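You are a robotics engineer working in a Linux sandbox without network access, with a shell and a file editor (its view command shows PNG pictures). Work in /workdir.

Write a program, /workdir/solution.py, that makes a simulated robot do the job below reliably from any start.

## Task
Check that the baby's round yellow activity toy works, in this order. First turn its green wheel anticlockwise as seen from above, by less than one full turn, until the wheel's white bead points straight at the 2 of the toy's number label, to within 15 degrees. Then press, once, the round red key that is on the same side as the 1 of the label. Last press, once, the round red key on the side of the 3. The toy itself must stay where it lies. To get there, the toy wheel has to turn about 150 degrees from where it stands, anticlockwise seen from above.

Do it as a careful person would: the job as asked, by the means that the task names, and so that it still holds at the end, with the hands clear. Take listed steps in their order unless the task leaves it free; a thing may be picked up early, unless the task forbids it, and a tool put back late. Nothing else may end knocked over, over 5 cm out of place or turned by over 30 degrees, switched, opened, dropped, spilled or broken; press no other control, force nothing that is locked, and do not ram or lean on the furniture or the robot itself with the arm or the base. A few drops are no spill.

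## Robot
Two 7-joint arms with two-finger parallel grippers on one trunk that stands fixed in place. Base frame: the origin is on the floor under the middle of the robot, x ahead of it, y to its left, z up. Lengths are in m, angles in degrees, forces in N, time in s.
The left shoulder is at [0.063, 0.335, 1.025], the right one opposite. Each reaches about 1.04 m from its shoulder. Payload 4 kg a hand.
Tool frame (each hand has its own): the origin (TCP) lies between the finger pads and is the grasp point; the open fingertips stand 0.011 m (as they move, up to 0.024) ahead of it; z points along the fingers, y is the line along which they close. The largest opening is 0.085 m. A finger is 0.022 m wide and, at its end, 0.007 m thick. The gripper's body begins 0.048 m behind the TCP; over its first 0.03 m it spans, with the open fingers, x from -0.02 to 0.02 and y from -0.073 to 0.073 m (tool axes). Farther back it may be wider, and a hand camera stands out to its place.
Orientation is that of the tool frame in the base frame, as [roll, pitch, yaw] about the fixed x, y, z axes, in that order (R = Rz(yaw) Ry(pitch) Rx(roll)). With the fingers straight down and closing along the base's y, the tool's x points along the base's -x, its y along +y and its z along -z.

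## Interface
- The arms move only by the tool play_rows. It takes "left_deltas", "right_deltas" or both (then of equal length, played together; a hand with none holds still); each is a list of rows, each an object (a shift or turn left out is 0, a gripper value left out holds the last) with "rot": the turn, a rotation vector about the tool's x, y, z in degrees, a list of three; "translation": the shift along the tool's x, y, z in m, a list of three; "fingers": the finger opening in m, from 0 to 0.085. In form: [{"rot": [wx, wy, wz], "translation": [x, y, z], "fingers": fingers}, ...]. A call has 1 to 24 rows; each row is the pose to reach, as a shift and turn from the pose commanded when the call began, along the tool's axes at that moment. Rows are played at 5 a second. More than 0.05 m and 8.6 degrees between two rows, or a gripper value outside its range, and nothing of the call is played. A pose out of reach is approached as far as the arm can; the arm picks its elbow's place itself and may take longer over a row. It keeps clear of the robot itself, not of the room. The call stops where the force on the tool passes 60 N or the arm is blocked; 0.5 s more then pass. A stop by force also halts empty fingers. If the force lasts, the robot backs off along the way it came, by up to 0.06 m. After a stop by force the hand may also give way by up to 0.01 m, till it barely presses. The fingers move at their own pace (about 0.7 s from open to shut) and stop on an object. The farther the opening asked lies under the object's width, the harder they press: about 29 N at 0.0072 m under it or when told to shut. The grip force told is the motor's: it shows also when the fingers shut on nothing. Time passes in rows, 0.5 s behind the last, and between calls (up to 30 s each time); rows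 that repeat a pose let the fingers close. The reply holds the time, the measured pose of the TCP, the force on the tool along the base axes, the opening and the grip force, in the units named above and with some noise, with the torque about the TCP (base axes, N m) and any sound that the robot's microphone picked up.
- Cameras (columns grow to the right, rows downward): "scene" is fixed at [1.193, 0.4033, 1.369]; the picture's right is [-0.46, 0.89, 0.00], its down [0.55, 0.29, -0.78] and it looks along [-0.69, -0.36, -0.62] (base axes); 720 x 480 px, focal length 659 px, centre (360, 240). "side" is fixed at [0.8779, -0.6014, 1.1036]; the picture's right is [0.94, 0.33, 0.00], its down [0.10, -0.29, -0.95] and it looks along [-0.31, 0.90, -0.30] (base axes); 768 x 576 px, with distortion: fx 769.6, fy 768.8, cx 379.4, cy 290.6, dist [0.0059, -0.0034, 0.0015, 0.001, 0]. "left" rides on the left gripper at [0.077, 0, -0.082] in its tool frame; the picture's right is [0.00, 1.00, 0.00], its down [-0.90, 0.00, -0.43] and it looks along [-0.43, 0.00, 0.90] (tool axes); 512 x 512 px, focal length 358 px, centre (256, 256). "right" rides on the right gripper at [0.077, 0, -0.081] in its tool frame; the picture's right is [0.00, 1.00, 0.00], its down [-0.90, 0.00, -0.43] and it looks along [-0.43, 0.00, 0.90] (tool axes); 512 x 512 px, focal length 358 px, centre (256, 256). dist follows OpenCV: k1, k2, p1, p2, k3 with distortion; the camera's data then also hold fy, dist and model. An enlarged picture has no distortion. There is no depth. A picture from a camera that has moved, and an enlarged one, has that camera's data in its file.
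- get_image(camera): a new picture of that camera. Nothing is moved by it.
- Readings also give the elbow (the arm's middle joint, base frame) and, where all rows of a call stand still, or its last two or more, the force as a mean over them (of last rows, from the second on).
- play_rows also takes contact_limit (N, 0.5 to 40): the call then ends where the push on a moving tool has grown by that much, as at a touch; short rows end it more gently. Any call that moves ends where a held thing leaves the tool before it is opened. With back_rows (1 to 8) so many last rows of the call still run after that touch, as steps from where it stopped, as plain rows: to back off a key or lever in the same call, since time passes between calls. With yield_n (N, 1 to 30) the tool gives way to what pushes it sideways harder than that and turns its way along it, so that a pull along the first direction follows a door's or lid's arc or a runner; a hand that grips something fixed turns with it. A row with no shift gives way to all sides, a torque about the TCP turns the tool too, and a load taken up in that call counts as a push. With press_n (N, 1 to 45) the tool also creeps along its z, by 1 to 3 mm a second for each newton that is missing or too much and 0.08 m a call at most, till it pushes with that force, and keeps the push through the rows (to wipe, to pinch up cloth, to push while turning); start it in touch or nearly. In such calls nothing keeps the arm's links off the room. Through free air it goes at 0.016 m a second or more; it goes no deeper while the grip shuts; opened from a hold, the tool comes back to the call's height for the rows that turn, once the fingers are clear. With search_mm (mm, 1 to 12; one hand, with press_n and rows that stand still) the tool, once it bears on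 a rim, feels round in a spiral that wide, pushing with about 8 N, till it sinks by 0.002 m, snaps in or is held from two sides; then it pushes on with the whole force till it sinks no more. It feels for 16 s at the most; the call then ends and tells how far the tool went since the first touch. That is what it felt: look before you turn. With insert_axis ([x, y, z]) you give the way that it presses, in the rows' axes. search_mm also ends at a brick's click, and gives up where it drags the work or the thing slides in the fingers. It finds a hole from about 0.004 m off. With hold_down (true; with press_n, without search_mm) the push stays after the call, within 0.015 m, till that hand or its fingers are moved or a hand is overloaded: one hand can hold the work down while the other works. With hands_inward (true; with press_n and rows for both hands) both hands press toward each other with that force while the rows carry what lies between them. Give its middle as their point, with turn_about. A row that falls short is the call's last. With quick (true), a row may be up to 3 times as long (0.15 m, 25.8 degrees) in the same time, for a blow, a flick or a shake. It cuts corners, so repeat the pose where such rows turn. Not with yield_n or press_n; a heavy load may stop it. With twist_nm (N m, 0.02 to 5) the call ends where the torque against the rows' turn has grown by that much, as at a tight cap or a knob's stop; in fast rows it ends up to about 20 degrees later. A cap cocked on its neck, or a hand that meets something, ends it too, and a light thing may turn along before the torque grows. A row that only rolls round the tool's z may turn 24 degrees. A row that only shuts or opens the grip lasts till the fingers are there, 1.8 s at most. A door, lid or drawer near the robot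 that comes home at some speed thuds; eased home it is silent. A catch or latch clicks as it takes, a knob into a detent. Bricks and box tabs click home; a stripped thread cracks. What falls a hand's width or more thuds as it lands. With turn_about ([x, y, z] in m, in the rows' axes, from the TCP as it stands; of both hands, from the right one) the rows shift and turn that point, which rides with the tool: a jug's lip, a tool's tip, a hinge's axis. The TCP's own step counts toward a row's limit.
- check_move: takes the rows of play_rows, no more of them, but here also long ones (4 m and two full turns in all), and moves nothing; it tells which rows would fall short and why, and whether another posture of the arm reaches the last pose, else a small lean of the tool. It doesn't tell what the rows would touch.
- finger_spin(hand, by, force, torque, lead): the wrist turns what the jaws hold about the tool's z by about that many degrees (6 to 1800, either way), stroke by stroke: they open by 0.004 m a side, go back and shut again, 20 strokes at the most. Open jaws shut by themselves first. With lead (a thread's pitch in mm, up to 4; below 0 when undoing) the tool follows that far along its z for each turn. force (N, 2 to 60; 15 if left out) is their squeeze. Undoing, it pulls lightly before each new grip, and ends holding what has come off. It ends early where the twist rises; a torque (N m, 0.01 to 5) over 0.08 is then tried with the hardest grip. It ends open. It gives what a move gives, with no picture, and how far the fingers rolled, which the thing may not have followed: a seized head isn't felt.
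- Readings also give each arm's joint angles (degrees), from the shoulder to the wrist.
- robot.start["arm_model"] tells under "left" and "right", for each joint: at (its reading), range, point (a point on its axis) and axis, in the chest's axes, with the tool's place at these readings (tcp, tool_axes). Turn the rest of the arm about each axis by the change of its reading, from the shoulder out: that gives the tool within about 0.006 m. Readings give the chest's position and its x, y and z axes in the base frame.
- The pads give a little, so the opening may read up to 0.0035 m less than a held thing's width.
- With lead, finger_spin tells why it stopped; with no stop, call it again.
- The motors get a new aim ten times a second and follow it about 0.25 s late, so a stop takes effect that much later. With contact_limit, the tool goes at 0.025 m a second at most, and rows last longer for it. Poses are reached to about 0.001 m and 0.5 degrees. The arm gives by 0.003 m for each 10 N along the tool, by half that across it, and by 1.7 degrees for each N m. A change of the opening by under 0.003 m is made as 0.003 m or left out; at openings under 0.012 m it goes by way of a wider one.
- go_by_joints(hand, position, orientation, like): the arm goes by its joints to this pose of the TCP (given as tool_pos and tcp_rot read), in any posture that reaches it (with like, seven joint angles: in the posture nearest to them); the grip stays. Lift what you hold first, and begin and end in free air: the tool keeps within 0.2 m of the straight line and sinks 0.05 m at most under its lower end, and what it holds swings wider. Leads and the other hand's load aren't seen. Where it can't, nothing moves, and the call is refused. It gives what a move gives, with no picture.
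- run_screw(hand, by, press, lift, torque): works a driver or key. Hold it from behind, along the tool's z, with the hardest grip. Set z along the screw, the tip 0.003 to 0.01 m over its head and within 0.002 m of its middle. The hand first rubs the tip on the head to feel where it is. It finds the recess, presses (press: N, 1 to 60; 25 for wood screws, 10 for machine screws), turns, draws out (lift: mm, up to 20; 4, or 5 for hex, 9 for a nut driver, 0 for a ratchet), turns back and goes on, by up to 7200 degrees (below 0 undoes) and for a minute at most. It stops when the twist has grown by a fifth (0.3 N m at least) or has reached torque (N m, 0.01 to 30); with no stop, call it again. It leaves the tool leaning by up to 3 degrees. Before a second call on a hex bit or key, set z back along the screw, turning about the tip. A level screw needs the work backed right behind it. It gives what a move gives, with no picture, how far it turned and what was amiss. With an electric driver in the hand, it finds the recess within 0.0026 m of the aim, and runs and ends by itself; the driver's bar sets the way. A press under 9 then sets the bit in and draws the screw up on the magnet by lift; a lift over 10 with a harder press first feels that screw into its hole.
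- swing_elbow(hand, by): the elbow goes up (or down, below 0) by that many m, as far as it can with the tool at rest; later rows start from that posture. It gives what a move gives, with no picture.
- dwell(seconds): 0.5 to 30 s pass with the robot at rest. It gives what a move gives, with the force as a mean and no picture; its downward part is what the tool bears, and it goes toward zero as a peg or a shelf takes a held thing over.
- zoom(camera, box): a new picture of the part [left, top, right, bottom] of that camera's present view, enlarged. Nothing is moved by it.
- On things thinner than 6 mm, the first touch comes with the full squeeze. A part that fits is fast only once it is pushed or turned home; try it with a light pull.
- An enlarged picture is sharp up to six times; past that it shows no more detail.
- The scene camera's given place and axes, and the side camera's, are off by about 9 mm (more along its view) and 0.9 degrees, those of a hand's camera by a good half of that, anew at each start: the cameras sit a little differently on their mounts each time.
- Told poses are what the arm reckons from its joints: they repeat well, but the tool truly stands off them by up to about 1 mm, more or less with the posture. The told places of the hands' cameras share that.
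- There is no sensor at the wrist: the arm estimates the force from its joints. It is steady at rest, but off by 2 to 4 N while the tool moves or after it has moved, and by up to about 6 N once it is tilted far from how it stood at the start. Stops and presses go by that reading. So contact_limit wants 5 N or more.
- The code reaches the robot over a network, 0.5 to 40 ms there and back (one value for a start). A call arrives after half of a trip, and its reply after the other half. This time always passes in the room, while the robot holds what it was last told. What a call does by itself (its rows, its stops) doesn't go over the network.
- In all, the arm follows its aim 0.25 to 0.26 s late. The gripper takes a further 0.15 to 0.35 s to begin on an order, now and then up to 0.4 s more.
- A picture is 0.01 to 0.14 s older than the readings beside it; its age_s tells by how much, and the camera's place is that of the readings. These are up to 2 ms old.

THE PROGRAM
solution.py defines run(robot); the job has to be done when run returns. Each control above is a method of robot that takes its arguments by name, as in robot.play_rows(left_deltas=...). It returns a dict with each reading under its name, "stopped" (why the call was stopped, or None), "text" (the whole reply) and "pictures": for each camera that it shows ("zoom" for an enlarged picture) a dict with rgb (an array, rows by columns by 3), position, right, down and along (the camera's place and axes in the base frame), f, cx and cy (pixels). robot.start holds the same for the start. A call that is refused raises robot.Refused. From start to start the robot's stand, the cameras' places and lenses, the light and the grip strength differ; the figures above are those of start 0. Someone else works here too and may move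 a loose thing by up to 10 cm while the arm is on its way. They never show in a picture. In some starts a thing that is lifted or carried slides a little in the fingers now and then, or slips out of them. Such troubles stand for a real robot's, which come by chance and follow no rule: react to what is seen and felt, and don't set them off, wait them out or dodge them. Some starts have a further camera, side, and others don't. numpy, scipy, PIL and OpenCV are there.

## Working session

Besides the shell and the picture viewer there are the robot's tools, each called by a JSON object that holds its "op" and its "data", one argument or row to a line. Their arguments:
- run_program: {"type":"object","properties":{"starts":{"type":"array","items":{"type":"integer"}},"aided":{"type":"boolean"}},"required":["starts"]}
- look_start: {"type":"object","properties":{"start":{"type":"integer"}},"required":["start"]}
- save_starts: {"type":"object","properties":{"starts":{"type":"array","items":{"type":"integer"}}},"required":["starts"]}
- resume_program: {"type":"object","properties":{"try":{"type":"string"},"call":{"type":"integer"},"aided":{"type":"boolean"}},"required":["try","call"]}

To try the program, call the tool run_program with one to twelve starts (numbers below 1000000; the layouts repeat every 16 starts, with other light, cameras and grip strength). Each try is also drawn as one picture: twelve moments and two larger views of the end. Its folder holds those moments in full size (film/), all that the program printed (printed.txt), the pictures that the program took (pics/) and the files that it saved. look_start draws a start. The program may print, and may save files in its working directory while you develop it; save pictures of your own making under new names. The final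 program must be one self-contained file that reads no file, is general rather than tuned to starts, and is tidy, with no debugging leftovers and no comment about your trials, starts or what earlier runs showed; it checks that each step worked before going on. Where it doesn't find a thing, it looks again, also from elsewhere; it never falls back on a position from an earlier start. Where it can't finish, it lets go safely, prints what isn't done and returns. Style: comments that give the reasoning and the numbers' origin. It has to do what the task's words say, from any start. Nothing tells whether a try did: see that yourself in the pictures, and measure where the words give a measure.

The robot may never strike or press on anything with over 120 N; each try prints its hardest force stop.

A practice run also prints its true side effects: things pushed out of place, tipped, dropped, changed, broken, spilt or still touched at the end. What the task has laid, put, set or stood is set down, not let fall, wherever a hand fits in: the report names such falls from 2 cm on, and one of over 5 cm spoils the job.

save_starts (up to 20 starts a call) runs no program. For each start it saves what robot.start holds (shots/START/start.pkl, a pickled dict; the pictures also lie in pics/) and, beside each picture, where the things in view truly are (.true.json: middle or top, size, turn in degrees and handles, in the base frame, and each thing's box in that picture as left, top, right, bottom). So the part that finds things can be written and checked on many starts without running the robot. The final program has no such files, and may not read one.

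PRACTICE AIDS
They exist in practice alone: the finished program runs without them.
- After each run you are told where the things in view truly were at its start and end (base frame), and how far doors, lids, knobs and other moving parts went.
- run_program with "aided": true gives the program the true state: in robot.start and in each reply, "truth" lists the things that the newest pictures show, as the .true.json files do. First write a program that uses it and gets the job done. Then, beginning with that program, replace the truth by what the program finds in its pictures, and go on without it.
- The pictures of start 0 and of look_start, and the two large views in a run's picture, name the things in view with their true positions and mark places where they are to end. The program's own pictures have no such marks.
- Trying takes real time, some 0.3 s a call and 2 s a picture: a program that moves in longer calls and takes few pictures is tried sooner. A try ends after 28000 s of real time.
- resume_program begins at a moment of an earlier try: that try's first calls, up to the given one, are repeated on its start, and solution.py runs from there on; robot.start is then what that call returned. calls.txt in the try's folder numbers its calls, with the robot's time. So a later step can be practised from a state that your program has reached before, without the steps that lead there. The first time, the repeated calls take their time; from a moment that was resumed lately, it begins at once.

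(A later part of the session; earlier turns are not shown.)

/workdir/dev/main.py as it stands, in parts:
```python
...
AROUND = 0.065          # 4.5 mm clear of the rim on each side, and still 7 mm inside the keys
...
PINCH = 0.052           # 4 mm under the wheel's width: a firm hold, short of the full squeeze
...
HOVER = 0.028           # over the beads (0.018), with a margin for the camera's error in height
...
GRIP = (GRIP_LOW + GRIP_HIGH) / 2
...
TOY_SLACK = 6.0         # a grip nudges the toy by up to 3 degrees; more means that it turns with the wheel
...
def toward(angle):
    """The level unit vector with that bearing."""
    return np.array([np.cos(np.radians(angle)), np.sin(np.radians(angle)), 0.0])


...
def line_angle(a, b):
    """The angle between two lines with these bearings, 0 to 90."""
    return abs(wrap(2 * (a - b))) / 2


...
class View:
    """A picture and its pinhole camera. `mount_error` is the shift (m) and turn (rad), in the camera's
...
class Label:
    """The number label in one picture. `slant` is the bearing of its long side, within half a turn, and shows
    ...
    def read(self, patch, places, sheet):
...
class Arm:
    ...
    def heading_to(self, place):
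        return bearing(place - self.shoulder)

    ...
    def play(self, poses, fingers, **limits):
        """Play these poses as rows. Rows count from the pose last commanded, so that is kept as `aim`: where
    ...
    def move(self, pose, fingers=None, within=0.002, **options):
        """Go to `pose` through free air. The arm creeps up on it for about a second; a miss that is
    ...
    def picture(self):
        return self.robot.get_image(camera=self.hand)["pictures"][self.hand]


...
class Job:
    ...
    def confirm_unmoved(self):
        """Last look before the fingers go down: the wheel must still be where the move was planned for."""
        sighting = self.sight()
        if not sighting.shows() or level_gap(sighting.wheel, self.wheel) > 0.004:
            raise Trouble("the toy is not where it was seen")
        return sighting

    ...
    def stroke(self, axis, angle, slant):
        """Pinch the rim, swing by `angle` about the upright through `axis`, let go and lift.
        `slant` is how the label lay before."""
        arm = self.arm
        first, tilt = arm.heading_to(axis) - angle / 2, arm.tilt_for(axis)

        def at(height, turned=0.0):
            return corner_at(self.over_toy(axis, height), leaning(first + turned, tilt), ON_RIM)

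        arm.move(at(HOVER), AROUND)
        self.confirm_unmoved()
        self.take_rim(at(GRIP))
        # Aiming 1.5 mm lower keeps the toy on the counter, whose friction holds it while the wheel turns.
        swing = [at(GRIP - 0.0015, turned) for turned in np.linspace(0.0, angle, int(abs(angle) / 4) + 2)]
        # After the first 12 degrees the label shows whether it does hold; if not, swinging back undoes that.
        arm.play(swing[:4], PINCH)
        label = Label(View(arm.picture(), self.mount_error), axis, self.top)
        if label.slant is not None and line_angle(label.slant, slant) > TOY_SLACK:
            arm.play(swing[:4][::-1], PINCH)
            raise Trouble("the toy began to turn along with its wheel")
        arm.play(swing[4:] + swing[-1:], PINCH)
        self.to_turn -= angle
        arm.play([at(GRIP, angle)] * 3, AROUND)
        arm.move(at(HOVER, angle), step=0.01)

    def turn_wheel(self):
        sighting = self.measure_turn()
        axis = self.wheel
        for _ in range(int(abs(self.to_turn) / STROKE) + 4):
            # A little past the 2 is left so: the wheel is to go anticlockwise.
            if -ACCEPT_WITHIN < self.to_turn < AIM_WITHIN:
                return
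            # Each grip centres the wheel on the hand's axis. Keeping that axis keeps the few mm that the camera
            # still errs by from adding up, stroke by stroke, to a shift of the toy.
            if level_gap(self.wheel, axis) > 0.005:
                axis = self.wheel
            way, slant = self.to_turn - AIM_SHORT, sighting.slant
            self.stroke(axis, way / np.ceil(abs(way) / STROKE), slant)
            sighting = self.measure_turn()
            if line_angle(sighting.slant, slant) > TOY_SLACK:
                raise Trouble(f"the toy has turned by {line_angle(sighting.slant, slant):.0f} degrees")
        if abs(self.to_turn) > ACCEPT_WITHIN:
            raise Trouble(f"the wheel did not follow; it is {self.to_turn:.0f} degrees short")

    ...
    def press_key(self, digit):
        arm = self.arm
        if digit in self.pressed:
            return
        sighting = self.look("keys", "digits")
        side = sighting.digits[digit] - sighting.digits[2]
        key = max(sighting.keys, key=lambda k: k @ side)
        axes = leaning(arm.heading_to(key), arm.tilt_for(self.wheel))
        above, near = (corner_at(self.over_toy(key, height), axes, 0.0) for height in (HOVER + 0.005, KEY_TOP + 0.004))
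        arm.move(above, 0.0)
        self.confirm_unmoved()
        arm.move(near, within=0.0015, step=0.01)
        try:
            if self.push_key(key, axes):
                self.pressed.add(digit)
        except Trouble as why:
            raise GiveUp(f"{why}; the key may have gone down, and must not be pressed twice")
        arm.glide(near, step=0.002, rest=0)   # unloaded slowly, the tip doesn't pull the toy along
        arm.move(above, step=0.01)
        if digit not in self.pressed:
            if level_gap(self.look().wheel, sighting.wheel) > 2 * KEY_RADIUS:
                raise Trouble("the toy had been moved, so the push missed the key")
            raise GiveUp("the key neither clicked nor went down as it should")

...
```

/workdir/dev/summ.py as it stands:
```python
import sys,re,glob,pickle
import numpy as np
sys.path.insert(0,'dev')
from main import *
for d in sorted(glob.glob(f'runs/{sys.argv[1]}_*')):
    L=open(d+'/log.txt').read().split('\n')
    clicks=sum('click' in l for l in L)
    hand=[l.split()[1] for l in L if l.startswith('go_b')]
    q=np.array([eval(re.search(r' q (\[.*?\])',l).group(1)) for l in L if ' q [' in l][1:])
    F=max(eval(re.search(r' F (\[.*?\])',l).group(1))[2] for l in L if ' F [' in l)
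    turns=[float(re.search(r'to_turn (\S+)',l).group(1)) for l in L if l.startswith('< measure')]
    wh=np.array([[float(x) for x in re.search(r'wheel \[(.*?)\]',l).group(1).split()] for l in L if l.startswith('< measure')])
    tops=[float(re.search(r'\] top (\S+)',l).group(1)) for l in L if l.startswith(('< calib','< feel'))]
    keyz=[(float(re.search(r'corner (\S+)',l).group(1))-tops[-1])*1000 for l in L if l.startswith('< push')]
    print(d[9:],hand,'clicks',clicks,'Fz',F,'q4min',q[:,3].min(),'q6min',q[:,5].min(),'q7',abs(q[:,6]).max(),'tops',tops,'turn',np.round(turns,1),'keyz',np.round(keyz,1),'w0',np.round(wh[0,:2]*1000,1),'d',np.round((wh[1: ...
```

{"op": "run_program", "data": {
  "starts": [24,25,26,27,28,29]
}}

```text
start 24: the program ran to its end; ended at 273 s after 203 calls; force stops 0; side effects: none; picture: runs/013_start24/film.png
truly, at the start (base frame, m): toy wheel middle [0.868, 0.0, 0.759], turned to 60.0 degrees (shut 0.0, open 180.0); left toy key middle [0.832, 0.045, 0.754], slid to -0.0 (shut 0.0, open 0.003); right toy key middle [0.832, -0.045, 0.754], slid to -0.0 (shut 0.0, open 0.003)
truly, at the end (base frame, m): toy wheel middle [0.871, 0.001, 0.759], turned to 210.1 degrees (shut 0.0, open 180.0); left toy key middle [0.916, 0.038, 0.754], slid to -0.0 (shut 0.0, open 0.003); right toy key middle [0.826, 0.036, 0.754], slid to -0.0 (shut 0.0, open 0.003); baby activity toy middle [0.871, -0.001, 0.737], turned -179.0 degrees
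truly, parts that move: toy wheel turns from 0 (shut) to 180 (open) degrees: 60 at the start, 53.8 to 210.1 on the way, 210.1 at the end; left toy key slides from 0 (shut) to 3 (open) mm: -0 at the start, -0 to -0 on the way, -0 at the end; right toy key slides from 0 (shut) to 3 (open) mm: -0 at the start, -0 to -0 on the way, -0 at the end
scenario {'spin': (-47, -47)} dir/runs/013_start24
Trying again: the toy is not where it was seen
Trying again: the toy is not where it was seen
Trying again: the toy is not where it was seen
Stopped: the toy is not where it was seen. Not done: press the key by the 1, press the key by the 3, check the wheel.

start 25: the program ran to its end; ended at 159 s after 120 calls; force stops 0; side effects: none; picture: runs/013_start25/film.png
truly, at the start (base frame, m): toy wheel middle [0.818, 0.0, 0.759], turned to 60.0 degrees (shut 0.0, open 180.0); left toy key middle [0.782, 0.045, 0.754], slid to -0.0 (shut 0.0, open 0.003); right toy key middle [0.782, -0.045, 0.754], slid to -0.0 (shut 0.0, open 0.003); baby activity toy middle [0.82, 0.0, 0.736], turned -90.0 degrees
truly, at the end (base frame, m): toy wheel middle [0.819, 0.005, 0.759], turned to 211.3 degrees (shut 0.0, open 180.0); left toy key middle [0.767, 0.028, 0.754], slid to -0.0 (shut 0.0, open 0.003); right toy key middle [0.808, -0.051, 0.754], slid to -0.0 (shut 0.0, open 0.003); baby activity toy middle [0.821, 0.006, 0.737], turned -63.0 degrees
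truly, parts that move: toy wheel turns from 0 (shut) to 180 (open) degrees: 60 at the start, 60 to 211.3 on the way, 211.3 at the end; left toy key slides from 0 (shut) to 3 (open) mm: -0 at the start, -0 to 3 on the way, -0 at the end; right toy key slides from 0 (shut) to 3 (open) mm: -0 at the start, -0 to 3 on the way, -0 at the end
scenario {'top': -0.002} dir/runs/013_start25
Trying again: the toy has turned by 27 degrees
Done: the white bead is 1.8 degrees off the 2, and each key was pressed once.

start 26: the program ran to its end; ended at 149 s after 116 calls; force stops 0; side effects: none; picture: runs/013_start26/film.png
truly, at the start (base frame, m): toy wheel middle [0.868, 0.0, 0.759], turned to 60.0 degrees (shut 0.0, open 180.0); left toy key middle [0.832, 0.045, 0.754], slid to -0.0 (shut 0.0, open 0.003); right toy key middle [0.832, -0.045, 0.754], slid to -0.0 (shut 0.0, open 0.003)
truly, at the end (base frame, m): toy wheel middle [0.868, 0.0, 0.759], turned to 210.5 degrees (shut 0.0, open 180.0); left toy key middle [0.818, 0.028, 0.754], slid to -0.0 (shut 0.0, open 0.003); right toy key middle [0.852, -0.055, 0.754], slid to -0.0 (shut 0.0, open 0.003); baby activity toy middle [0.87, 0.001, 0.737], turned -68.0 degrees
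truly, parts that move: toy wheel turns from 0 (shut) to 180 (open) degrees: 60 at the start, 60 to 210.5 on the way, 210.5 at the end; left toy key slides from 0 (shut) to 3 (open) mm: -0 at the start, -0 to 3 on the way, -0 at the end; right toy key slides from 0 (shut) to 3 (open) mm: -0 at the start, -0 to 3 on the way, -0 at the end
scenario {'top': -0.002} dir/runs/013_start26
Trying again: the toy has turned by 21 degrees
Done: the white bead is 2.8 degrees off the 2, and each key was pressed once.

start 27: the program ran to its end; ended at 145 s after 104 calls; force stops 0; side effects: none; picture: runs/013_start27/film.png
truly, at the start (base frame, m): toy wheel middle [0.868, 0.0, 0.759], turned to 60.0 degrees (shut 0.0, open 180.0); left toy key middle [0.832, 0.045, 0.754], slid to -0.0 (shut 0.0, open 0.003); right toy key middle [0.832, -0.045, 0.754], slid to -0.0 (shut 0.0, open 0.003); baby activity toy middle [0.87, 0.0, 0.736], turned -90.0 degrees
truly, at the end (base frame, m): toy wheel middle [0.869, 0.0, 0.759], turned to 212.8 degrees (shut 0.0, open 180.0); left toy key middle [0.833, 0.045, 0.754], slid to -0.0 (shut 0.0, open 0.003); right toy key middle [0.833, -0.045, 0.754], slid to -0.0 (shut 0.0, open 0.003); baby activity toy middle [0.871, 0.0, 0.737], turned -90.0 degrees
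truly, parts that move: toy wheel turns from 0 (shut) to 180 (open) degrees: 60 at the start, 59.8 to 213.2 on the way, 212.8 at the end; left toy key slides from 0 (shut) to 3 (open) mm: -0 at the start, -0 to 3 on the way, -0 at the end; right toy key slides from 0 (shut) to 3 (open) mm: -0 at the start, -0 to 3 on the way, -0 at the end
scenario {'top': 0.003} dir/runs/013_start27
Trying again: the fingers did not take the wheel's rim
Done: the white bead is 0.9 degrees off the 2, and each key was pressed once.

start 28: the program ran to its end; ended at 162 s after 124 calls; force stops 0; side effects: none; picture: runs/013_start28/film.png
truly, at the start (base frame, m): toy wheel middle [0.868, 0.0, 0.759], turned to 60.0 degrees (shut 0.0, open 180.0); left toy key middle [0.832, 0.045, 0.754], slid to -0.0 (shut 0.0, open 0.003); right toy key middle [0.832, -0.045, 0.754], slid to -0.0 (shut 0.0, open 0.003); baby activity toy middle [0.87, 0.0, 0.736], turned -90.0 degrees
truly, at the end (base frame, m): toy wheel middle [0.868, -0.001, 0.759], turned to 212.7 degrees (shut 0.0, open 180.0); left toy key middle [0.833, 0.045, 0.754], slid to -0.0 (shut 0.0, open 0.003); right toy key middle [0.831, -0.045, 0.754], slid to -0.0 (shut 0.0, open 0.003); baby activity toy middle [0.87, -0.001, 0.737], turned -92.0 degrees
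truly, parts that move: toy wheel turns from 0 (shut) to 180 (open) degrees: 60 at the start, 59.3 to 212.7 on the way, 212.7 at the end; left toy key slides from 0 (shut) to 3 (open) mm: -0 at the start, -0 to 3 on the way, -0 at the end; right toy key slides from 0 (shut) to 3 (open) mm: -0 at the start, -0 to 3 on the way, -0 at the end
scenario {'jump': (16, 0.0, 0.06)} dir/runs/013_start28
Trying again: the toy had been moved, so the push missed the key
Done: the white bead is 1.0 degrees off the 2, and each key was pressed once.

start 29: the program ran to its end; ended at 251 s after 190 calls; force stops 0; side effects: none; picture: runs/013_start29/film.png
truly, at the start (base frame, m): toy wheel middle [0.868, 0.0, 0.759], turned to 60.0 degrees (shut 0.0, open 180.0); left toy key middle [0.832, 0.045, 0.754], slid to -0.0 (shut 0.0, open 0.003); right toy key middle [0.832, -0.045, 0.754], slid to -0.0 (shut 0.0, open 0.003)
truly, at the end (base frame, m): toy wheel middle [0.873, 0.001, 0.759], turned to 212.4 degrees (shut 0.0, open 180.0); left toy key middle [0.819, -0.017, 0.754], slid to -0.0 (shut 0.0, open 0.003); right toy key middle [0.903, -0.048, 0.754], slid to -0.0 (shut 0.0, open 0.003); baby activity toy middle [0.874, 0.003, 0.737], turned -20.0 degrees
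truly, parts that move: toy wheel turns from 0 (shut) to 180 (open) degrees: 60 at the start, 59.4 to 212.4 on the way, 212.4 at the end; left toy key slides from 0 (shut) to 3 (open) mm: -0 at the start, -0 to 3 on the way, -0 at the end; right toy key slides from 0 (shut) to 3 (open) mm: -0 at the start, -0 to -0 on the way, -0 at the end
scenario {'spin': (45, 45)} dir/runs/013_start29
Trying again: the toy is not where it was seen
Trying again: the toy is not where it was seen
Trying again: the toy is not where it was seen
Stopped: the toy is not where it was seen. Not done: press the key by the 3, check the wheel.
```

```bash
cd /workdir && python3 - <<'E'
import pickle,cv2,numpy as np,re
ims=[]
for d,k in (('013_start24',[-1]),('013_start29',[0,-1]),('013_start27',[0,1]),('013_start25',[1])):
    P=pickle.load(open(f'runs/{d}/pics.pkl','rb'))
    L=open(f'runs/{d}/log.txt').read().split('\n')
    ns=[int(l.split()[1]) for i,l in enumerate(L) if l.startswith('  pic') and ' op 0.0 ' in L[i-1] or l.startswith('  pic') and re.search(r' op 0\.000',L[i-1])]
    for j in k: ims.append(cv2.resize(cv2.cvtColor(P[ns[j]]['rgb'],cv2.COLOR_RGB2BGR),(420,420)))
cv2.imwrite('dev/key_views.png',np.vstack([np.hstack(ims[:3]),np.hstack(ims[3:])]))
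E
grep -A22 -m1 "> take_rim" runs/013_start25/log.txt | cut -c1-150
```

```text
> take_rim
play l 8 34.0 [0.8185, 0.0016, 0.776] F [0.3, 0.8, -0.8] op 0.0652 0.0 q [14, 73, -14, 37, -3, 47, 34]  
play l 5 35.6 [0.8193, 0.0009, 0.7745] F [-0.6, 0.7, -0.5] op 0.0652 0.1 q [15, 73, -14, 36, -2, 47, 34]  
play l 3 37.1 [0.8194, 0.001, 0.775] F [-0.8, -1.3, 1.0] op 0.0572 18.5 q [15, 73, -14, 36, -2, 47, 35]  
< take_rim wheel [0.8184 0.0015 0.7558] top 0.7508 to_turn 153.05254614069702 corner 0.7527 
play l 4 38.4 [0.82, 0.0022, 0.7752] F [-2.8, 0.5, 5.5] op 0.0572 18.3 q [18, 70, -7, 42, -3, 40, 20]  
  pic 7 left []
  label 90.0 True
play l 11 41.2 [0.8199, 0.0027, 0.7749] F [-1.4, 1.7, 3.0] op 0.0572 18.4 q [33, 72, 18, 38, -3, 46, -31]  
play l 3 42.8 [0.8194, 0.0018, 0.7745] F [-1.2, 1.2, 0.2] op 0.0652 0.1 q [33, 73, 18, 37, -3, 47, -31]  
play l 7 44.8 [0.8192, 0.0014, 0.8009] F [0.2, 1.5, -1.2] op 0.0652 0.1 q [33, 71, 18, 36, -3, 49, -31]  
< stroke wheel [0.8184 0.0015 0.7558] top 0.7508 to_turn 102.70169742713134 corner 0.7803 
> measure_turn
play l 8 46.9 [0.7853, 0.0183, 0.8368] F [-1.6, 1.8, -0.5] op 0.0851 0.1 q [24, 59, 1, 56, -2, 37, 2]  
  pic 8 left []
  label 116.6 False
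play l 8 49.1 [0.7754, 0.1015, 0.8968] F [0.2, 0.5, 0.0] op 0.0851 0.1 q [15, 50, -2, 65, -3, 38, 9]  
  pic 9 left []
  label 117.0 False
play l 9 51.5 [0.7192, -0.0273, 0.8965] F [-0.2, 1.9, -0.5] op 0.0851 0.0 q [31, 49, 4, 65, 0, 38, -6]  
  pic 10 left []
  label 116.6 True
< measure_turn wheel [0.8207 0.0045 0.7558] top 0.7508 to_turn 128.32417713409563 corner 0.8817 
```

View /workdir/dev/key_views.png

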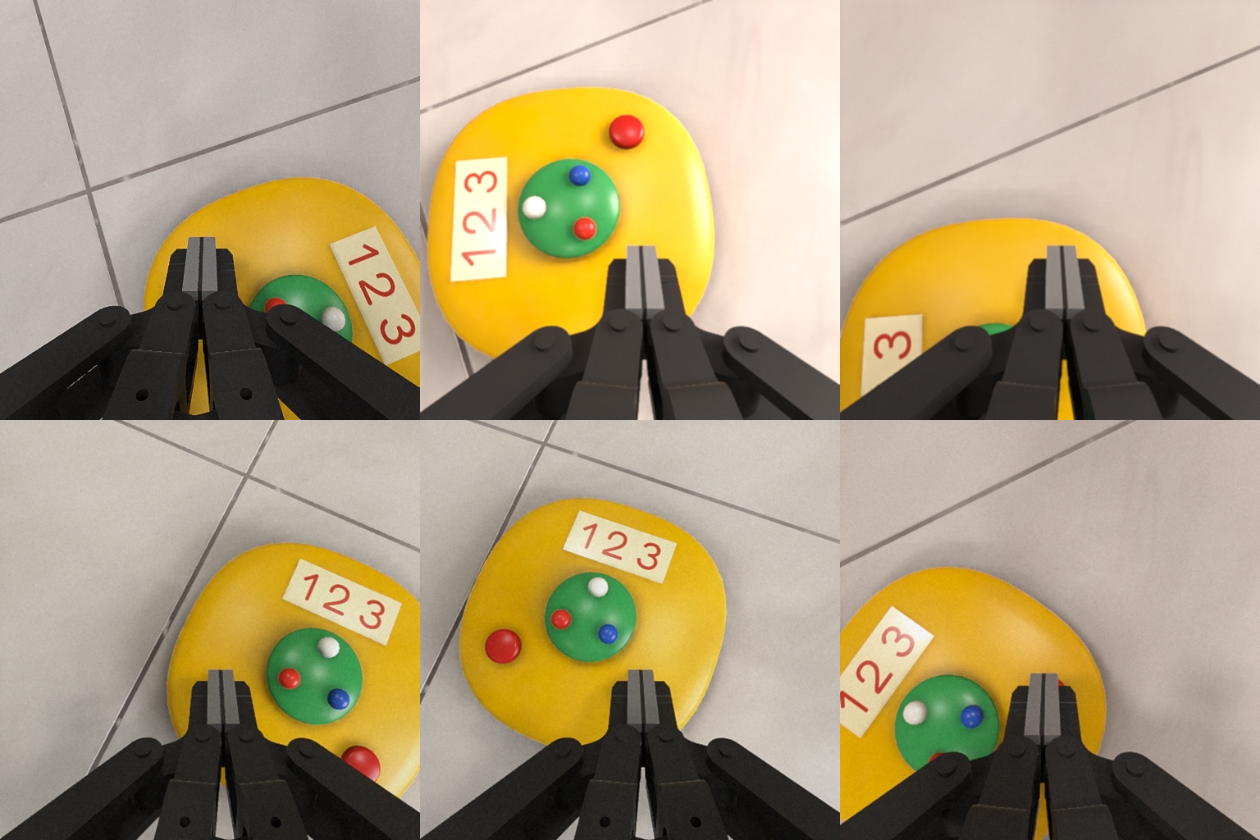

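```bash
cd /workdir && python3 - <<'E'
s=open('dev/main.py').read()
def rep(a,b):
    global s
    assert s.count(a)==1,(s.count(a),a)
    s=s.replace(a,b)
a=s.index("        # Aiming 1.5 mm lower keeps"); b=s.index("    def turn_wheel(self):")
s=s[:a]+'''        # Every 18 degrees at most the label shows whether the toy holds still; if not, the stroke ends there.
        for turns in np.array_split(np.linspace(0.0, angle, int(abs(angle) / 4) + 2), int(abs(angle) / 18) + 1):
            # Aiming 1.5 mm lower keeps the toy on the counter, whose friction holds it while the wheel turns.
            arm.play([at(GRIP - 0.0015, turned) for turned in turns], PINCH)
            label = Label(View(arm.picture(), self.mount_error), axis, self.top)
            if label.slant is not None and line_angle(label.slant, slant) > TOY_SLACK:
                break
        self.to_turn -= turns[-1]
        arm.play([at(GRIP, turns[-1])] * 3, AROUND)
        arm.move(at(HOVER, turns[-1]), step=0.01)

'''+s[b:]
rep('''        arm.move(above, 0.0)
        self.confirm_unmoved()
''','''        arm.move(above, 0.0)
        if (self.wheel - key) @ axes[:, 0] > 0.005:   # over a key beside or beyond the wheel, the hand hides it
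            self.confirm_unmoved()
''')
rep("(self.wheel - key) @ axes[:, 0] > 0.005","(self.wheel - key) @ toward(arm.heading_to(key)) > 0.005")
open('dev/main.py','w').write(s)
E
cat > dev/sc.py <<'E'

SCENARIOS = {24: {"spin": (-47, -47)}, 25: {"top": -0.002}, 26: {"top": -0.003}, 29: {"spin": (45, 45)}}
E
cat dev/main.py dev/dbg.py dev/sc.py dev/harness.py > solution.py; python3 -c "import ast;ast.parse(open('solution.py').read())"
```

```text
(no output)
```

{"op": "run_program", "data": {
  "starts": [24,25,26,29,32,33,34,35,36,37,38,39]
}}

```text
start 24: the program ran to its end; ended at 212 s after 153 calls; force stops 0; side effects: none; picture: runs/014_start24/film.png
truly, at the start (base frame, m): toy wheel middle [0.868, 0.0, 0.759], turned to 60.0 degrees (shut 0.0, open 180.0); left toy key middle [0.832, 0.045, 0.754], slid to -0.0 (shut 0.0, open 0.003); right toy key middle [0.832, -0.045, 0.754], slid to -0.0 (shut 0.0, open 0.003)
truly, at the end (base frame, m): toy wheel middle [0.866, -0.001, 0.759], turned to 210.5 degrees (shut 0.0, open 180.0); left toy key middle [0.908, 0.039, 0.754], slid to -0.0 (shut 0.0, open 0.003); right toy key middle [0.818, 0.031, 0.754], slid to -0.0 (shut 0.0, open 0.003); baby activity toy middle [0.867, -0.003, 0.737], turned -175.0 degrees
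truly, parts that move: toy wheel turns from 0 (shut) to 180 (open) degrees: 60 at the start, 48.3 to 210.5 on the way, 210.5 at the end; left toy key slides from 0 (shut) to 3 (open) mm: -0 at the start, -0 to 3 on the way, -0 at the end; right toy key slides from 0 (shut) to 3 (open) mm: -0 at the start, -0 to 3 on the way, -0 at the end
scenario {'spin': (-47, -47)} dir/runs/014_start24
Done: the white bead is 2.6 degrees off the 2, and each key was pressed once.

start 25: the program ran to its end; ended at 147 s after 121 calls; force stops 0; side effects: none; picture: runs/014_start25/film.png
truly, at the start (base frame, m): toy wheel middle [0.818, 0.0, 0.759], turned to 60.0 degrees (shut 0.0, open 180.0); left toy key middle [0.782, 0.045, 0.754], slid to -0.0 (shut 0.0, open 0.003); right toy key middle [0.782, -0.045, 0.754], slid to -0.0 (shut 0.0, open 0.003); baby activity toy middle [0.82, 0.0, 0.736], turned -90.0 degrees
truly, at the end (base frame, m): toy wheel middle [0.822, 0.003, 0.759], turned to 209.8 degrees (shut 0.0, open 180.0); left toy key middle [0.775, 0.036, 0.754], slid to -0.0 (shut 0.0, open 0.003); right toy key middle [0.799, -0.05, 0.754], slid to -0.0 (shut 0.0, open 0.003); baby activity toy middle [0.824, 0.003, 0.737], turned -75.0 degrees
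truly, parts that move: toy wheel turns from 0 (shut) to 180 (open) degrees: 60 at the start, 60 to 209.8 on the way, 209.8 at the end; left toy key slides from 0 (shut) to 3 (open) mm: -0 at the start, -0 to 3 on the way, -0 at the end; right toy key slides from 0 (shut) to 3 (open) mm: -0 at the start, -0 to 3 on the way, -0 at the end
scenario {'top': -0.002} dir/runs/014_start25
Trying again: the toy has turned by 14 degrees
Done: the white bead is 3.5 degrees off the 2, and each key was pressed once.

start 26: the program ran to its end; ended at 166 s after 135 calls; force stops 0; side effects: none; picture: runs/014_start26/film.png
truly, at the start (base frame, m): toy wheel middle [0.868, 0.0, 0.759], turned to 60.0 degrees (shut 0.0, open 180.0); left toy key middle [0.832, 0.045, 0.754], slid to -0.0 (shut 0.0, open 0.003); right toy key middle [0.832, -0.045, 0.754], slid to -0.0 (shut 0.0, open 0.003)
truly, at the end (base frame, m): toy wheel middle [0.868, 0.0, 0.759], turned to 211.2 degrees (shut 0.0, open 180.0); left toy key middle [0.831, 0.044, 0.754], slid to -0.0 (shut 0.0, open 0.003); right toy key middle [0.834, -0.046, 0.754], slid to -0.0 (shut 0.0, open 0.003); baby activity toy middle [0.87, 0.001, 0.737], turned -88.0 degrees
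truly, parts that move: toy wheel turns from 0 (shut) to 180 (open) degrees: 60 at the start, 58.4 to 211.2 on the way, 211.2 at the end; left toy key slides from 0 (shut) to 3 (open) mm: -0 at the start, -0 to 3 on the way, -0 at the end; right toy key slides from 0 (shut) to 3 (open) mm: -0 at the start, -0 to 3 on the way, -0 at the end
scenario {'top': -0.003} dir/runs/014_start26
Trying again: the fingers did not take the wheel's rim
Done: the white bead is 2.2 degrees off the 2, and each key was pressed once.

start 29: the program ran to its end; ended at 202 s after 141 calls; force stops 0; side effects: none; picture: runs/014_start29/film.png
truly, at the start (base frame, m): toy wheel middle [0.868, 0.0, 0.759], turned to 60.0 degrees (shut 0.0, open 180.0); left toy key middle [0.832, 0.045, 0.754], slid to -0.0 (shut 0.0, open 0.003); right toy key middle [0.832, -0.045, 0.754], slid to -0.0 (shut 0.0, open 0.003)
truly, at the end (base frame, m): toy wheel middle [0.868, 0.001, 0.759], turned to 212.6 degrees (shut 0.0, open 180.0); left toy key middle [0.818, -0.029, 0.754], slid to -0.0 (shut 0.0, open 0.003); right toy key middle [0.907, -0.041, 0.754], slid to -0.0 (shut 0.0, open 0.003); baby activity toy middle [0.868, 0.002, 0.737], turned -8.0 degrees
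truly, parts that move: toy wheel turns from 0 (shut) to 180 (open) degrees: 60 at the start, 60 to 213 on the way, 212.6 at the end; left toy key slides from 0 (shut) to 3 (open) mm: -0 at the start, -0 to 3 on the way, -0 at the end; right toy key slides from 0 (shut) to 3 (open) mm: -0 at the start, -0 to 3 on the way, -0 at the end
scenario {'spin': (45, 45)} dir/runs/014_start29
Done: the white bead is 0.6 degrees off the 2, and each key was pressed once.

start 32: the program ran to its end; ended at 110 s after 87 calls; force stops 0; side effects: none; picture: runs/014_start32/film.png
truly, at the start (base frame, m): toy wheel middle [0.868, 0.05, 0.759], turned to 60.0 degrees (shut 0.0, open 180.0); left toy key middle [0.832, 0.095, 0.754], slid to -0.0 (shut 0.0, open 0.003); right toy key middle [0.832, 0.005, 0.754], slid to -0.0 (shut 0.0, open 0.003)
truly, at the end (base frame, m): toy wheel middle [0.867, 0.051, 0.759], turned to 211.5 degrees (shut 0.0, open 180.0); left toy key middle [0.831, 0.096, 0.754], slid to -0.0 (shut 0.0, open 0.003); right toy key middle [0.83, 0.006, 0.754], slid to -0.0 (shut 0.0, open 0.003); baby activity toy middle [0.869, 0.051, 0.737], turned -91.0 degrees
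truly, parts that move: toy wheel turns from 0 (shut) to 180 (open) degrees: 60 at the start, 60 to 211.9 on the way, 211.5 at the end; left toy key slides from 0 (shut) to 3 (open) mm: -0 at the start, -0 to 3 on the way, -0 at the end; right toy key slides from 0 (shut) to 3 (open) mm: -0 at the start, -0 to 3 on the way, -0 at the end
scenario {} dir/runs/014_start32
Done: the white bead is 1.9 degrees off the 2, and each key was pressed once.

start 33: the program ran to its end; ended at 108 s after 88 calls; force stops 0; side effects: none; picture: runs/014_start33/film.png
truly, at the start (base frame, m): toy wheel middle [0.818, 0.0, 0.759], turned to 60.0 degrees (shut 0.0, open 180.0); left toy key middle [0.782, 0.045, 0.754], slid to -0.0 (shut 0.0, open 0.003); right toy key middle [0.782, -0.045, 0.754], slid to -0.0 (shut 0.0, open 0.003); baby activity toy middle [0.82, 0.0, 0.736], turned -90.0 degrees
truly, at the end (base frame, m): toy wheel middle [0.819, 0.001, 0.759], turned to 210.5 degrees (shut 0.0, open 180.0); left toy key middle [0.783, 0.046, 0.754], slid to -0.0 (shut 0.0, open 0.003); right toy key middle [0.783, -0.044, 0.754], slid to -0.0 (shut 0.0, open 0.003); baby activity toy middle [0.821, 0.001, 0.737], turned -90.0 degrees
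truly, parts that move: toy wheel turns from 0 (shut) to 180 (open) degrees: 60 at the start, 60 to 210.9 on the way, 210.5 at the end; left toy key slides from 0 (shut) to 3 (open) mm: -0 at the start, -0 to 3 on the way, -0 at the end; right toy key slides from 0 (shut) to 3 (open) mm: -0 at the start, -0 to 3 on the way, -0 at the end
scenario {} dir/runs/014_start33
Done: the white bead is 2.8 degrees off the 2, and each key was pressed once.

start 34: the program ran to its end; ended at 130 s after 100 calls; force stops 0; side effects: none; picture: runs/014_start34/film.png
truly, at the start (base frame, m): toy wheel middle [0.868, 0.0, 0.759], turned to 60.0 degrees (shut 0.0, open 180.0); left toy key middle [0.832, 0.045, 0.754], slid to -0.0 (shut 0.0, open 0.003); right toy key middle [0.832, -0.045, 0.754], slid to -0.0 (shut 0.0, open 0.003)
truly, at the end (base frame, m): toy wheel middle [0.869, 0.0, 0.759], turned to 212.2 degrees (shut 0.0, open 180.0); left toy key middle [0.832, 0.045, 0.754], slid to -0.0 (shut 0.0, open 0.003); right toy key middle [0.833, -0.045, 0.754], slid to -0.0 (shut 0.0, open 0.003); baby activity toy middle [0.871, 0.0, 0.737], turned -89.0 degrees
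truly, parts that move: toy wheel turns from 0 (shut) to 180 (open) degrees: 60 at the start, 59.5 to 212.2 on the way, 212.2 at the end; left toy key slides from 0 (shut) to 3 (open) mm: -0 at the start, -0 to 3 on the way, -0 at the end; right toy key slides from 0 (shut) to 3 (open) mm: -0 at the start, -0 to 3 on the way, -0 at the end
scenario {} dir/runs/014_start34
Done: the white bead is 1.3 degrees off the 2, and each key was pressed once.

start 35: the program ran to its end; ended at 107 s after 85 calls; force stops 0; side effects: none; picture: runs/014_start35/film.png
truly, at the start (base frame, m): toy wheel middle [0.868, 0.05, 0.759], turned to 60.0 degrees (shut 0.0, open 180.0); left toy key middle [0.832, 0.095, 0.754], slid to -0.0 (shut 0.0, open 0.003); right toy key middle [0.832, 0.005, 0.754], slid to -0.0 (shut 0.0, open 0.003); baby activity toy middle [0.87, 0.05, 0.736], turned -90.0 degrees
truly, at the end (base frame, m): toy wheel middle [0.868, 0.05, 0.759], turned to 210.5 degrees (shut 0.0, open 180.0); left toy key middle [0.832, 0.095, 0.754], slid to -0.0 (shut 0.0, open 0.003); right toy key middle [0.831, 0.005, 0.754], slid to -0.0 (shut 0.0, open 0.003); baby activity toy middle [0.87, 0.05, 0.737], turned -90.0 degrees
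truly, parts that move: toy wheel turns from 0 (shut) to 180 (open) degrees: 60 at the start, 59.5 to 210.9 on the way, 210.5 at the end; left toy key slides from 0 (shut) to 3 (open) mm: -0 at the start, -0 to 3 on the way, -0 at the end; right toy key slides from 0 (shut) to 3 (open) mm: -0 at the start, -0 to 3 on the way, -0 at the end
scenario {} dir/runs/014_start35
Done: the white bead is 2.9 degrees off the 2, and each key was pressed once.

start 36: the program ran to its end; ended at 109 s after 85 calls; force stops 0; side effects: none; picture: runs/014_start36/film.png
truly, at the start (base frame, m): toy wheel middle [0.818, 0.0, 0.759], turned to 60.0 degrees (shut 0.0, open 180.0); left toy key middle [0.782, 0.045, 0.754], slid to -0.0 (shut 0.0, open 0.003); right toy key middle [0.782, -0.045, 0.754], slid to -0.0 (shut 0.0, open 0.003); baby activity toy middle [0.82, 0.0, 0.736], turned -90.0 degrees
truly, at the end (base frame, m): toy wheel middle [0.817, 0.002, 0.759], turned to 211.6 degrees (shut 0.0, open 180.0); left toy key middle [0.782, 0.047, 0.754], slid to -0.0 (shut 0.0, open 0.003); right toy key middle [0.781, -0.043, 0.754], slid to -0.0 (shut 0.0, open 0.003); baby activity toy middle [0.819, 0.002, 0.737], turned -91.0 degrees
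truly, parts that move: toy wheel turns from 0 (shut) to 180 (open) degrees: 60 at the start, 60 to 211.6 on the way, 211.6 at the end; left toy key slides from 0 (shut) to 3 (open) mm: -0 at the start, -0 to 3 on the way, -0 at the end; right toy key slides from 0 (shut) to 3 (open) mm: -0 at the start, -0 to 3 on the way, -0 at the end
scenario {} dir/runs/014_start36
Done: the white bead is 1.7 degrees off the 2, and each key was pressed once.

start 37: the program ran to its end; ended at 112 s after 87 calls; force stops 0; side effects: none; picture: runs/014_start37/film.png
truly, at the start (base frame, m): toy wheel middle [0.868, 0.0, 0.759], turned to 60.0 degrees (shut 0.0, open 180.0); left toy key middle [0.832, 0.045, 0.754], slid to -0.0 (shut 0.0, open 0.003); right toy key middle [0.832, -0.045, 0.754], slid to -0.0 (shut 0.0, open 0.003)
truly, at the end (base frame, m): toy wheel middle [0.868, 0.001, 0.759], turned to 212.4 degrees (shut 0.0, open 180.0); left toy key middle [0.832, 0.046, 0.754], slid to -0.0 (shut 0.0, open 0.003); right toy key middle [0.831, -0.044, 0.754], slid to -0.0 (shut 0.0, open 0.003); baby activity toy middle [0.87, 0.001, 0.737], turned -91.0 degrees
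truly, parts that move: toy wheel turns from 0 (shut) to 180 (open) degrees: 60 at the start, 60 to 212.4 on the way, 212.4 at the end; left toy key slides from 0 (shut) to 3 (open) mm: -0 at the start, -0 to 3 on the way, -0 at the end; right toy key slides from 0 (shut) to 3 (open) mm: -0 at the start, -0 to 3 on the way, -0 at the end
scenario {} dir/runs/014_start37
Done: the white bead is 1.0 degrees off the 2, and each key was pressed once.

start 38: the program ran to its end; ended at 107 s after 86 calls; force stops 0; side effects: none; picture: runs/014_start38/film.png
truly, at the start (base frame, m): toy wheel middle [0.868, 0.05, 0.759], turned to 60.0 degrees (shut 0.0, open 180.0); left toy key middle [0.832, 0.095, 0.754], slid to -0.0 (shut 0.0, open 0.003); right toy key middle [0.832, 0.005, 0.754], slid to -0.0 (shut 0.0, open 0.003); baby activity toy middle [0.87, 0.05, 0.736], turned -90.0 degrees
truly, at the end (base frame, m): toy wheel middle [0.867, 0.049, 0.759], turned to 210.7 degrees (shut 0.0, open 180.0); left toy key middle [0.832, 0.095, 0.754], slid to -0.0 (shut 0.0, open 0.003); right toy key middle [0.83, 0.005, 0.754], slid to -0.0 (shut 0.0, open 0.003); baby activity toy middle [0.869, 0.049, 0.737], turned -91.0 degrees
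truly, parts that move: toy wheel turns from 0 (shut) to 180 (open) degrees: 60 at the start, 58.7 to 211.4 on the way, 210.7 at the end; left toy key slides from 0 (shut) to 3 (open) mm: -0 at the start, -0 to 2.9 on the way, -0 at the end; right toy key slides from 0 (shut) to 3 (open) mm: -0 at the start, -0 to 3 on the way, -0 at the end
scenario {} dir/runs/014_start38
Done: the white bead is 2.6 degrees off the 2, and each key was pressed once.

start 39: the program ran to its end; ended at 108 s after 85 calls; force stops 0; side effects: none; picture: runs/014_start39/film.png
truly, at the start (base frame, m): toy wheel middle [0.818, 0.0, 0.759], turned to 60.0 degrees (shut 0.0, open 180.0); left toy key middle [0.782, 0.045, 0.754], slid to -0.0 (shut 0.0, open 0.003); right toy key middle [0.782, -0.045, 0.754], slid to -0.0 (shut 0.0, open 0.003); baby activity toy middle [0.82, 0.0, 0.736], turned -90.0 degrees
truly, at the end (base frame, m): toy wheel middle [0.817, 0.002, 0.759], turned to 211.8 degrees (shut 0.0, open 180.0); left toy key middle [0.782, 0.047, 0.754], slid to -0.0 (shut 0.0, open 0.003); right toy key middle [0.78, -0.043, 0.754], slid to -0.0 (shut 0.0, open 0.003); baby activity toy middle [0.819, 0.002, 0.737], turned -91.0 degrees
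truly, parts that move: toy wheel turns from 0 (shut) to 180 (open) degrees: 60 at the start, 60 to 211.9 on the way, 211.8 at the end; left toy key slides from 0 (shut) to 3 (open) mm: -0 at the start, -0 to 3 on the way, -0 at the end; right toy key slides from 0 (shut) to 3 (open) mm: -0 at the start, -0 to 2.9 on the way, -0 at the end
scenario {} dir/runs/014_start39
Done: the white bead is 1.4 degrees off the 2, and each key was pressed once.
```

```bash
cd /workdir && python3 dev/summ.py 014 | cut -c1-200; for d in runs/014_start3*; do echo -n "$d: "; grep -h "< take_rim" $d/log.txt | awk '{for(i=1;i<=NF;i++){if($i=="top")t=$(i+1); if($i=="corner")c=$(i+1)}; printf "%.1f ", (c-t)*1000}'; echo -n " labels: "; grep "label" $d/log.txt | awk '{printf "%s%s ", ($2=="None"?"-":int($2+0.5)), ($3=="True"?"":"?")}'; echo; done
```

```text
start24 ['l'] clicks 2 Fz 7.6 q4min 32 q6min 17 q7 53 tops [0.751, 0.7523] turn [165.3 124.2  84.   42.7   2.6   2.6] keyz [2.1 2. ] w0 [865.3  -1.6] d [[0.2, 0.8], [0.1, 2.0], [-0.9, 1.5], [-0.6, 1.7
start25 ['l', 'l'] clicks 2 Fz 6.6 q4min 35 q6min 27 q7 46 tops [0.7517, 0.7507, 0.7522] turn [153.3 114.6 114.8  77.5  40.7   3.5   3.5] keyz [2.6 2.5] w0 [818.9   1.5] d [[1.5, 2.1], [1.2, 1.9], [1.
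start26 ['r', 'r'] clicks 2 Fz 7.6 q4min 30 q6min 19 q7 50 tops [0.7623, 0.7495, 0.7624] turn [153.7 154.7 104.7  54.4  28.1   2.2   2.2] keyz [-8.1 -8.2] w0 [ 8.654e+02 -7.000e-01] d [[0.4, -0.8], [0
start29 ['l'] clicks 2 Fz 3.6 q4min 1 q6min 21 q7 54 tops [0.7585, 0.7535] turn [145.4  97.4  49.8   0.7   0.6] keyz [1.9 2.1] w0 [870.1   0.9] d [[0.3, 0.9], [-0.3, 0.8], [-0.1, 0.9], [-1.0, 0.1]]
start32 ['l'] clicks 2 Fz 2.6 q4min 31 q6min 23 q7 48 tops [0.7611, 0.7536] turn [153.4 102.3  52.4   2.    1.9] keyz [1.5 1.7] w0 [869.5  50.3] d [[0.2, 0.6], [0.2, 0.4], [-0.3, 0.5], [-1.6, 0.9]]
start33 ['l'] clicks 2 Fz 3.2 q4min 34 q6min 28 q7 45 tops [0.7633, 0.7533] turn [153.4 101.7  53.1   2.8   2.8] keyz [1.9 1.6] w0 [817.7   1.1] d [[0.5, 1.2], [0.0, 1.7], [-0.3, 1.6], [0.5, 1.4]]
start34 ['l'] clicks 2 Fz 6.4 q4min 30 q6min 18 q7 52 tops [0.7548, 0.7525] turn [153.1 103.7  54.2  29.9   1.6   1.3] keyz [1.7 1.5] w0 [8.649e+02 5.000e-01] d [[1.0, 0.5], [0.7, 1.0], [-0.1, 0.8], [
start35 ['l'] clicks 2 Fz 7.2 q4min 30 q6min 25 q7 50 tops [0.7495, 0.7535] turn [153.2 103.6  52.1   3.1   2.9] keyz [1.8 1.6] w0 [867.4  50.5] d [[-0.9, 0.0], [-0.8, 1.2], [-1.0, 0.5], [-0.3, 0.5]]
start36 ['l'] clicks 2 Fz 5.4 q4min 34 q6min 28 q7 46 tops [0.7559, 0.7534] turn [153.4 102.3  51.9   1.6   1.7] keyz [1.9 2.1] w0 [8.19e+02 8.00e-01] d [[0.8, 1.2], [0.8, 1.1], [0.1, 1.0], [-0.4, 2.0
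start37 ['l'] clicks 2 Fz 4.0 q4min 31 q6min 19 q7 52 tops [0.761, 0.7538] turn [153.3 102.6  51.8   1.    1. ] keyz [1.9 1.8] w0 [8.68e+02 8.00e-01] d [[-0.9, -0.4], [-0.2, 0.0], [-0.1, 0.5], [-0.5, 
start38 ['l'] clicks 2 Fz 5.4 q4min 29 q6min 25 q7 49 tops [0.7608, 0.7537] turn [153.1 104.   52.2   2.9   2.6] keyz [1.9 1.8] w0 [868.1  49.9] d [[-0.4, 0.2], [-1.1, -0.2], [-2.3, -0.5], [-1.6, -0.8
start39 ['l'] clicks 2 Fz 4.9 q4min 34 q6min 28 q7 45 tops [0.7485, 0.7543] turn [153.3 102.   53.    1.5   1.4] keyz [1.9 2.1] w0 [8.193e+02 8.000e-01] d [[0.7, 1.6], [0.2, 0.7], [0.3, 0.6], [-0.9, 1
runs/014_start32: 1.7 2.1 2.0  labels: 90 90 90 90 90 90 90? 90? 90 89 89 89? 90? 90 89 89 89? 90? 90 89 89 89 89 90 90 89 
runs/014_start33: 1.8 2.1 1.9  labels: 90 90 90 89 90 90 90? 90 89 89? 89 89? 90 90 90? 90 90? 90 90 90? 90 90 90 90 90? 90 
runs/014_start34: 2.4 2.1 1.9 2.0  labels: 89 89 90 90 89 89 89 90 89 89 89 89 90 89 89 89 89 90 90 90 90 90 90 90 90 90 90 90 90 
runs/014_start35: 1.9 1.8 1.5  labels: 90 90 90 90 90 90 -? 90 90 89 89 -? 90 89 89? 89 -? 89 89 89? 90 89 89 89 90 90 
runs/014_start36: 1.9 1.8 1.8  labels: 90 90 90 90 90 90 90 90? 91 90 90 90? 90? 90 89 89 90? 90? 90 89 89 89 89 90 89 89 
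runs/014_start37: 2.2 1.9 1.9  labels: 90 90 90 90 90 90 90 91 90 90 90 90 90 90 89 89 89 90 89 89 88 88 88 89 89 89 
runs/014_start38: 2.1 1.9 2.0  labels: 90 90 90 90 90 90 90 90? 90 89? 89 90 90? 90 89? 88 88 89 89 88? 89 89 88 88 88 89 
runs/014_start39: 1.7 2.3 2.0  labels: 90 90 90 90 90 90 90? 91? 90 90 90 90 90? 91 90 90 89 90? 90 90? 89 89 89 89 90? 89 
```

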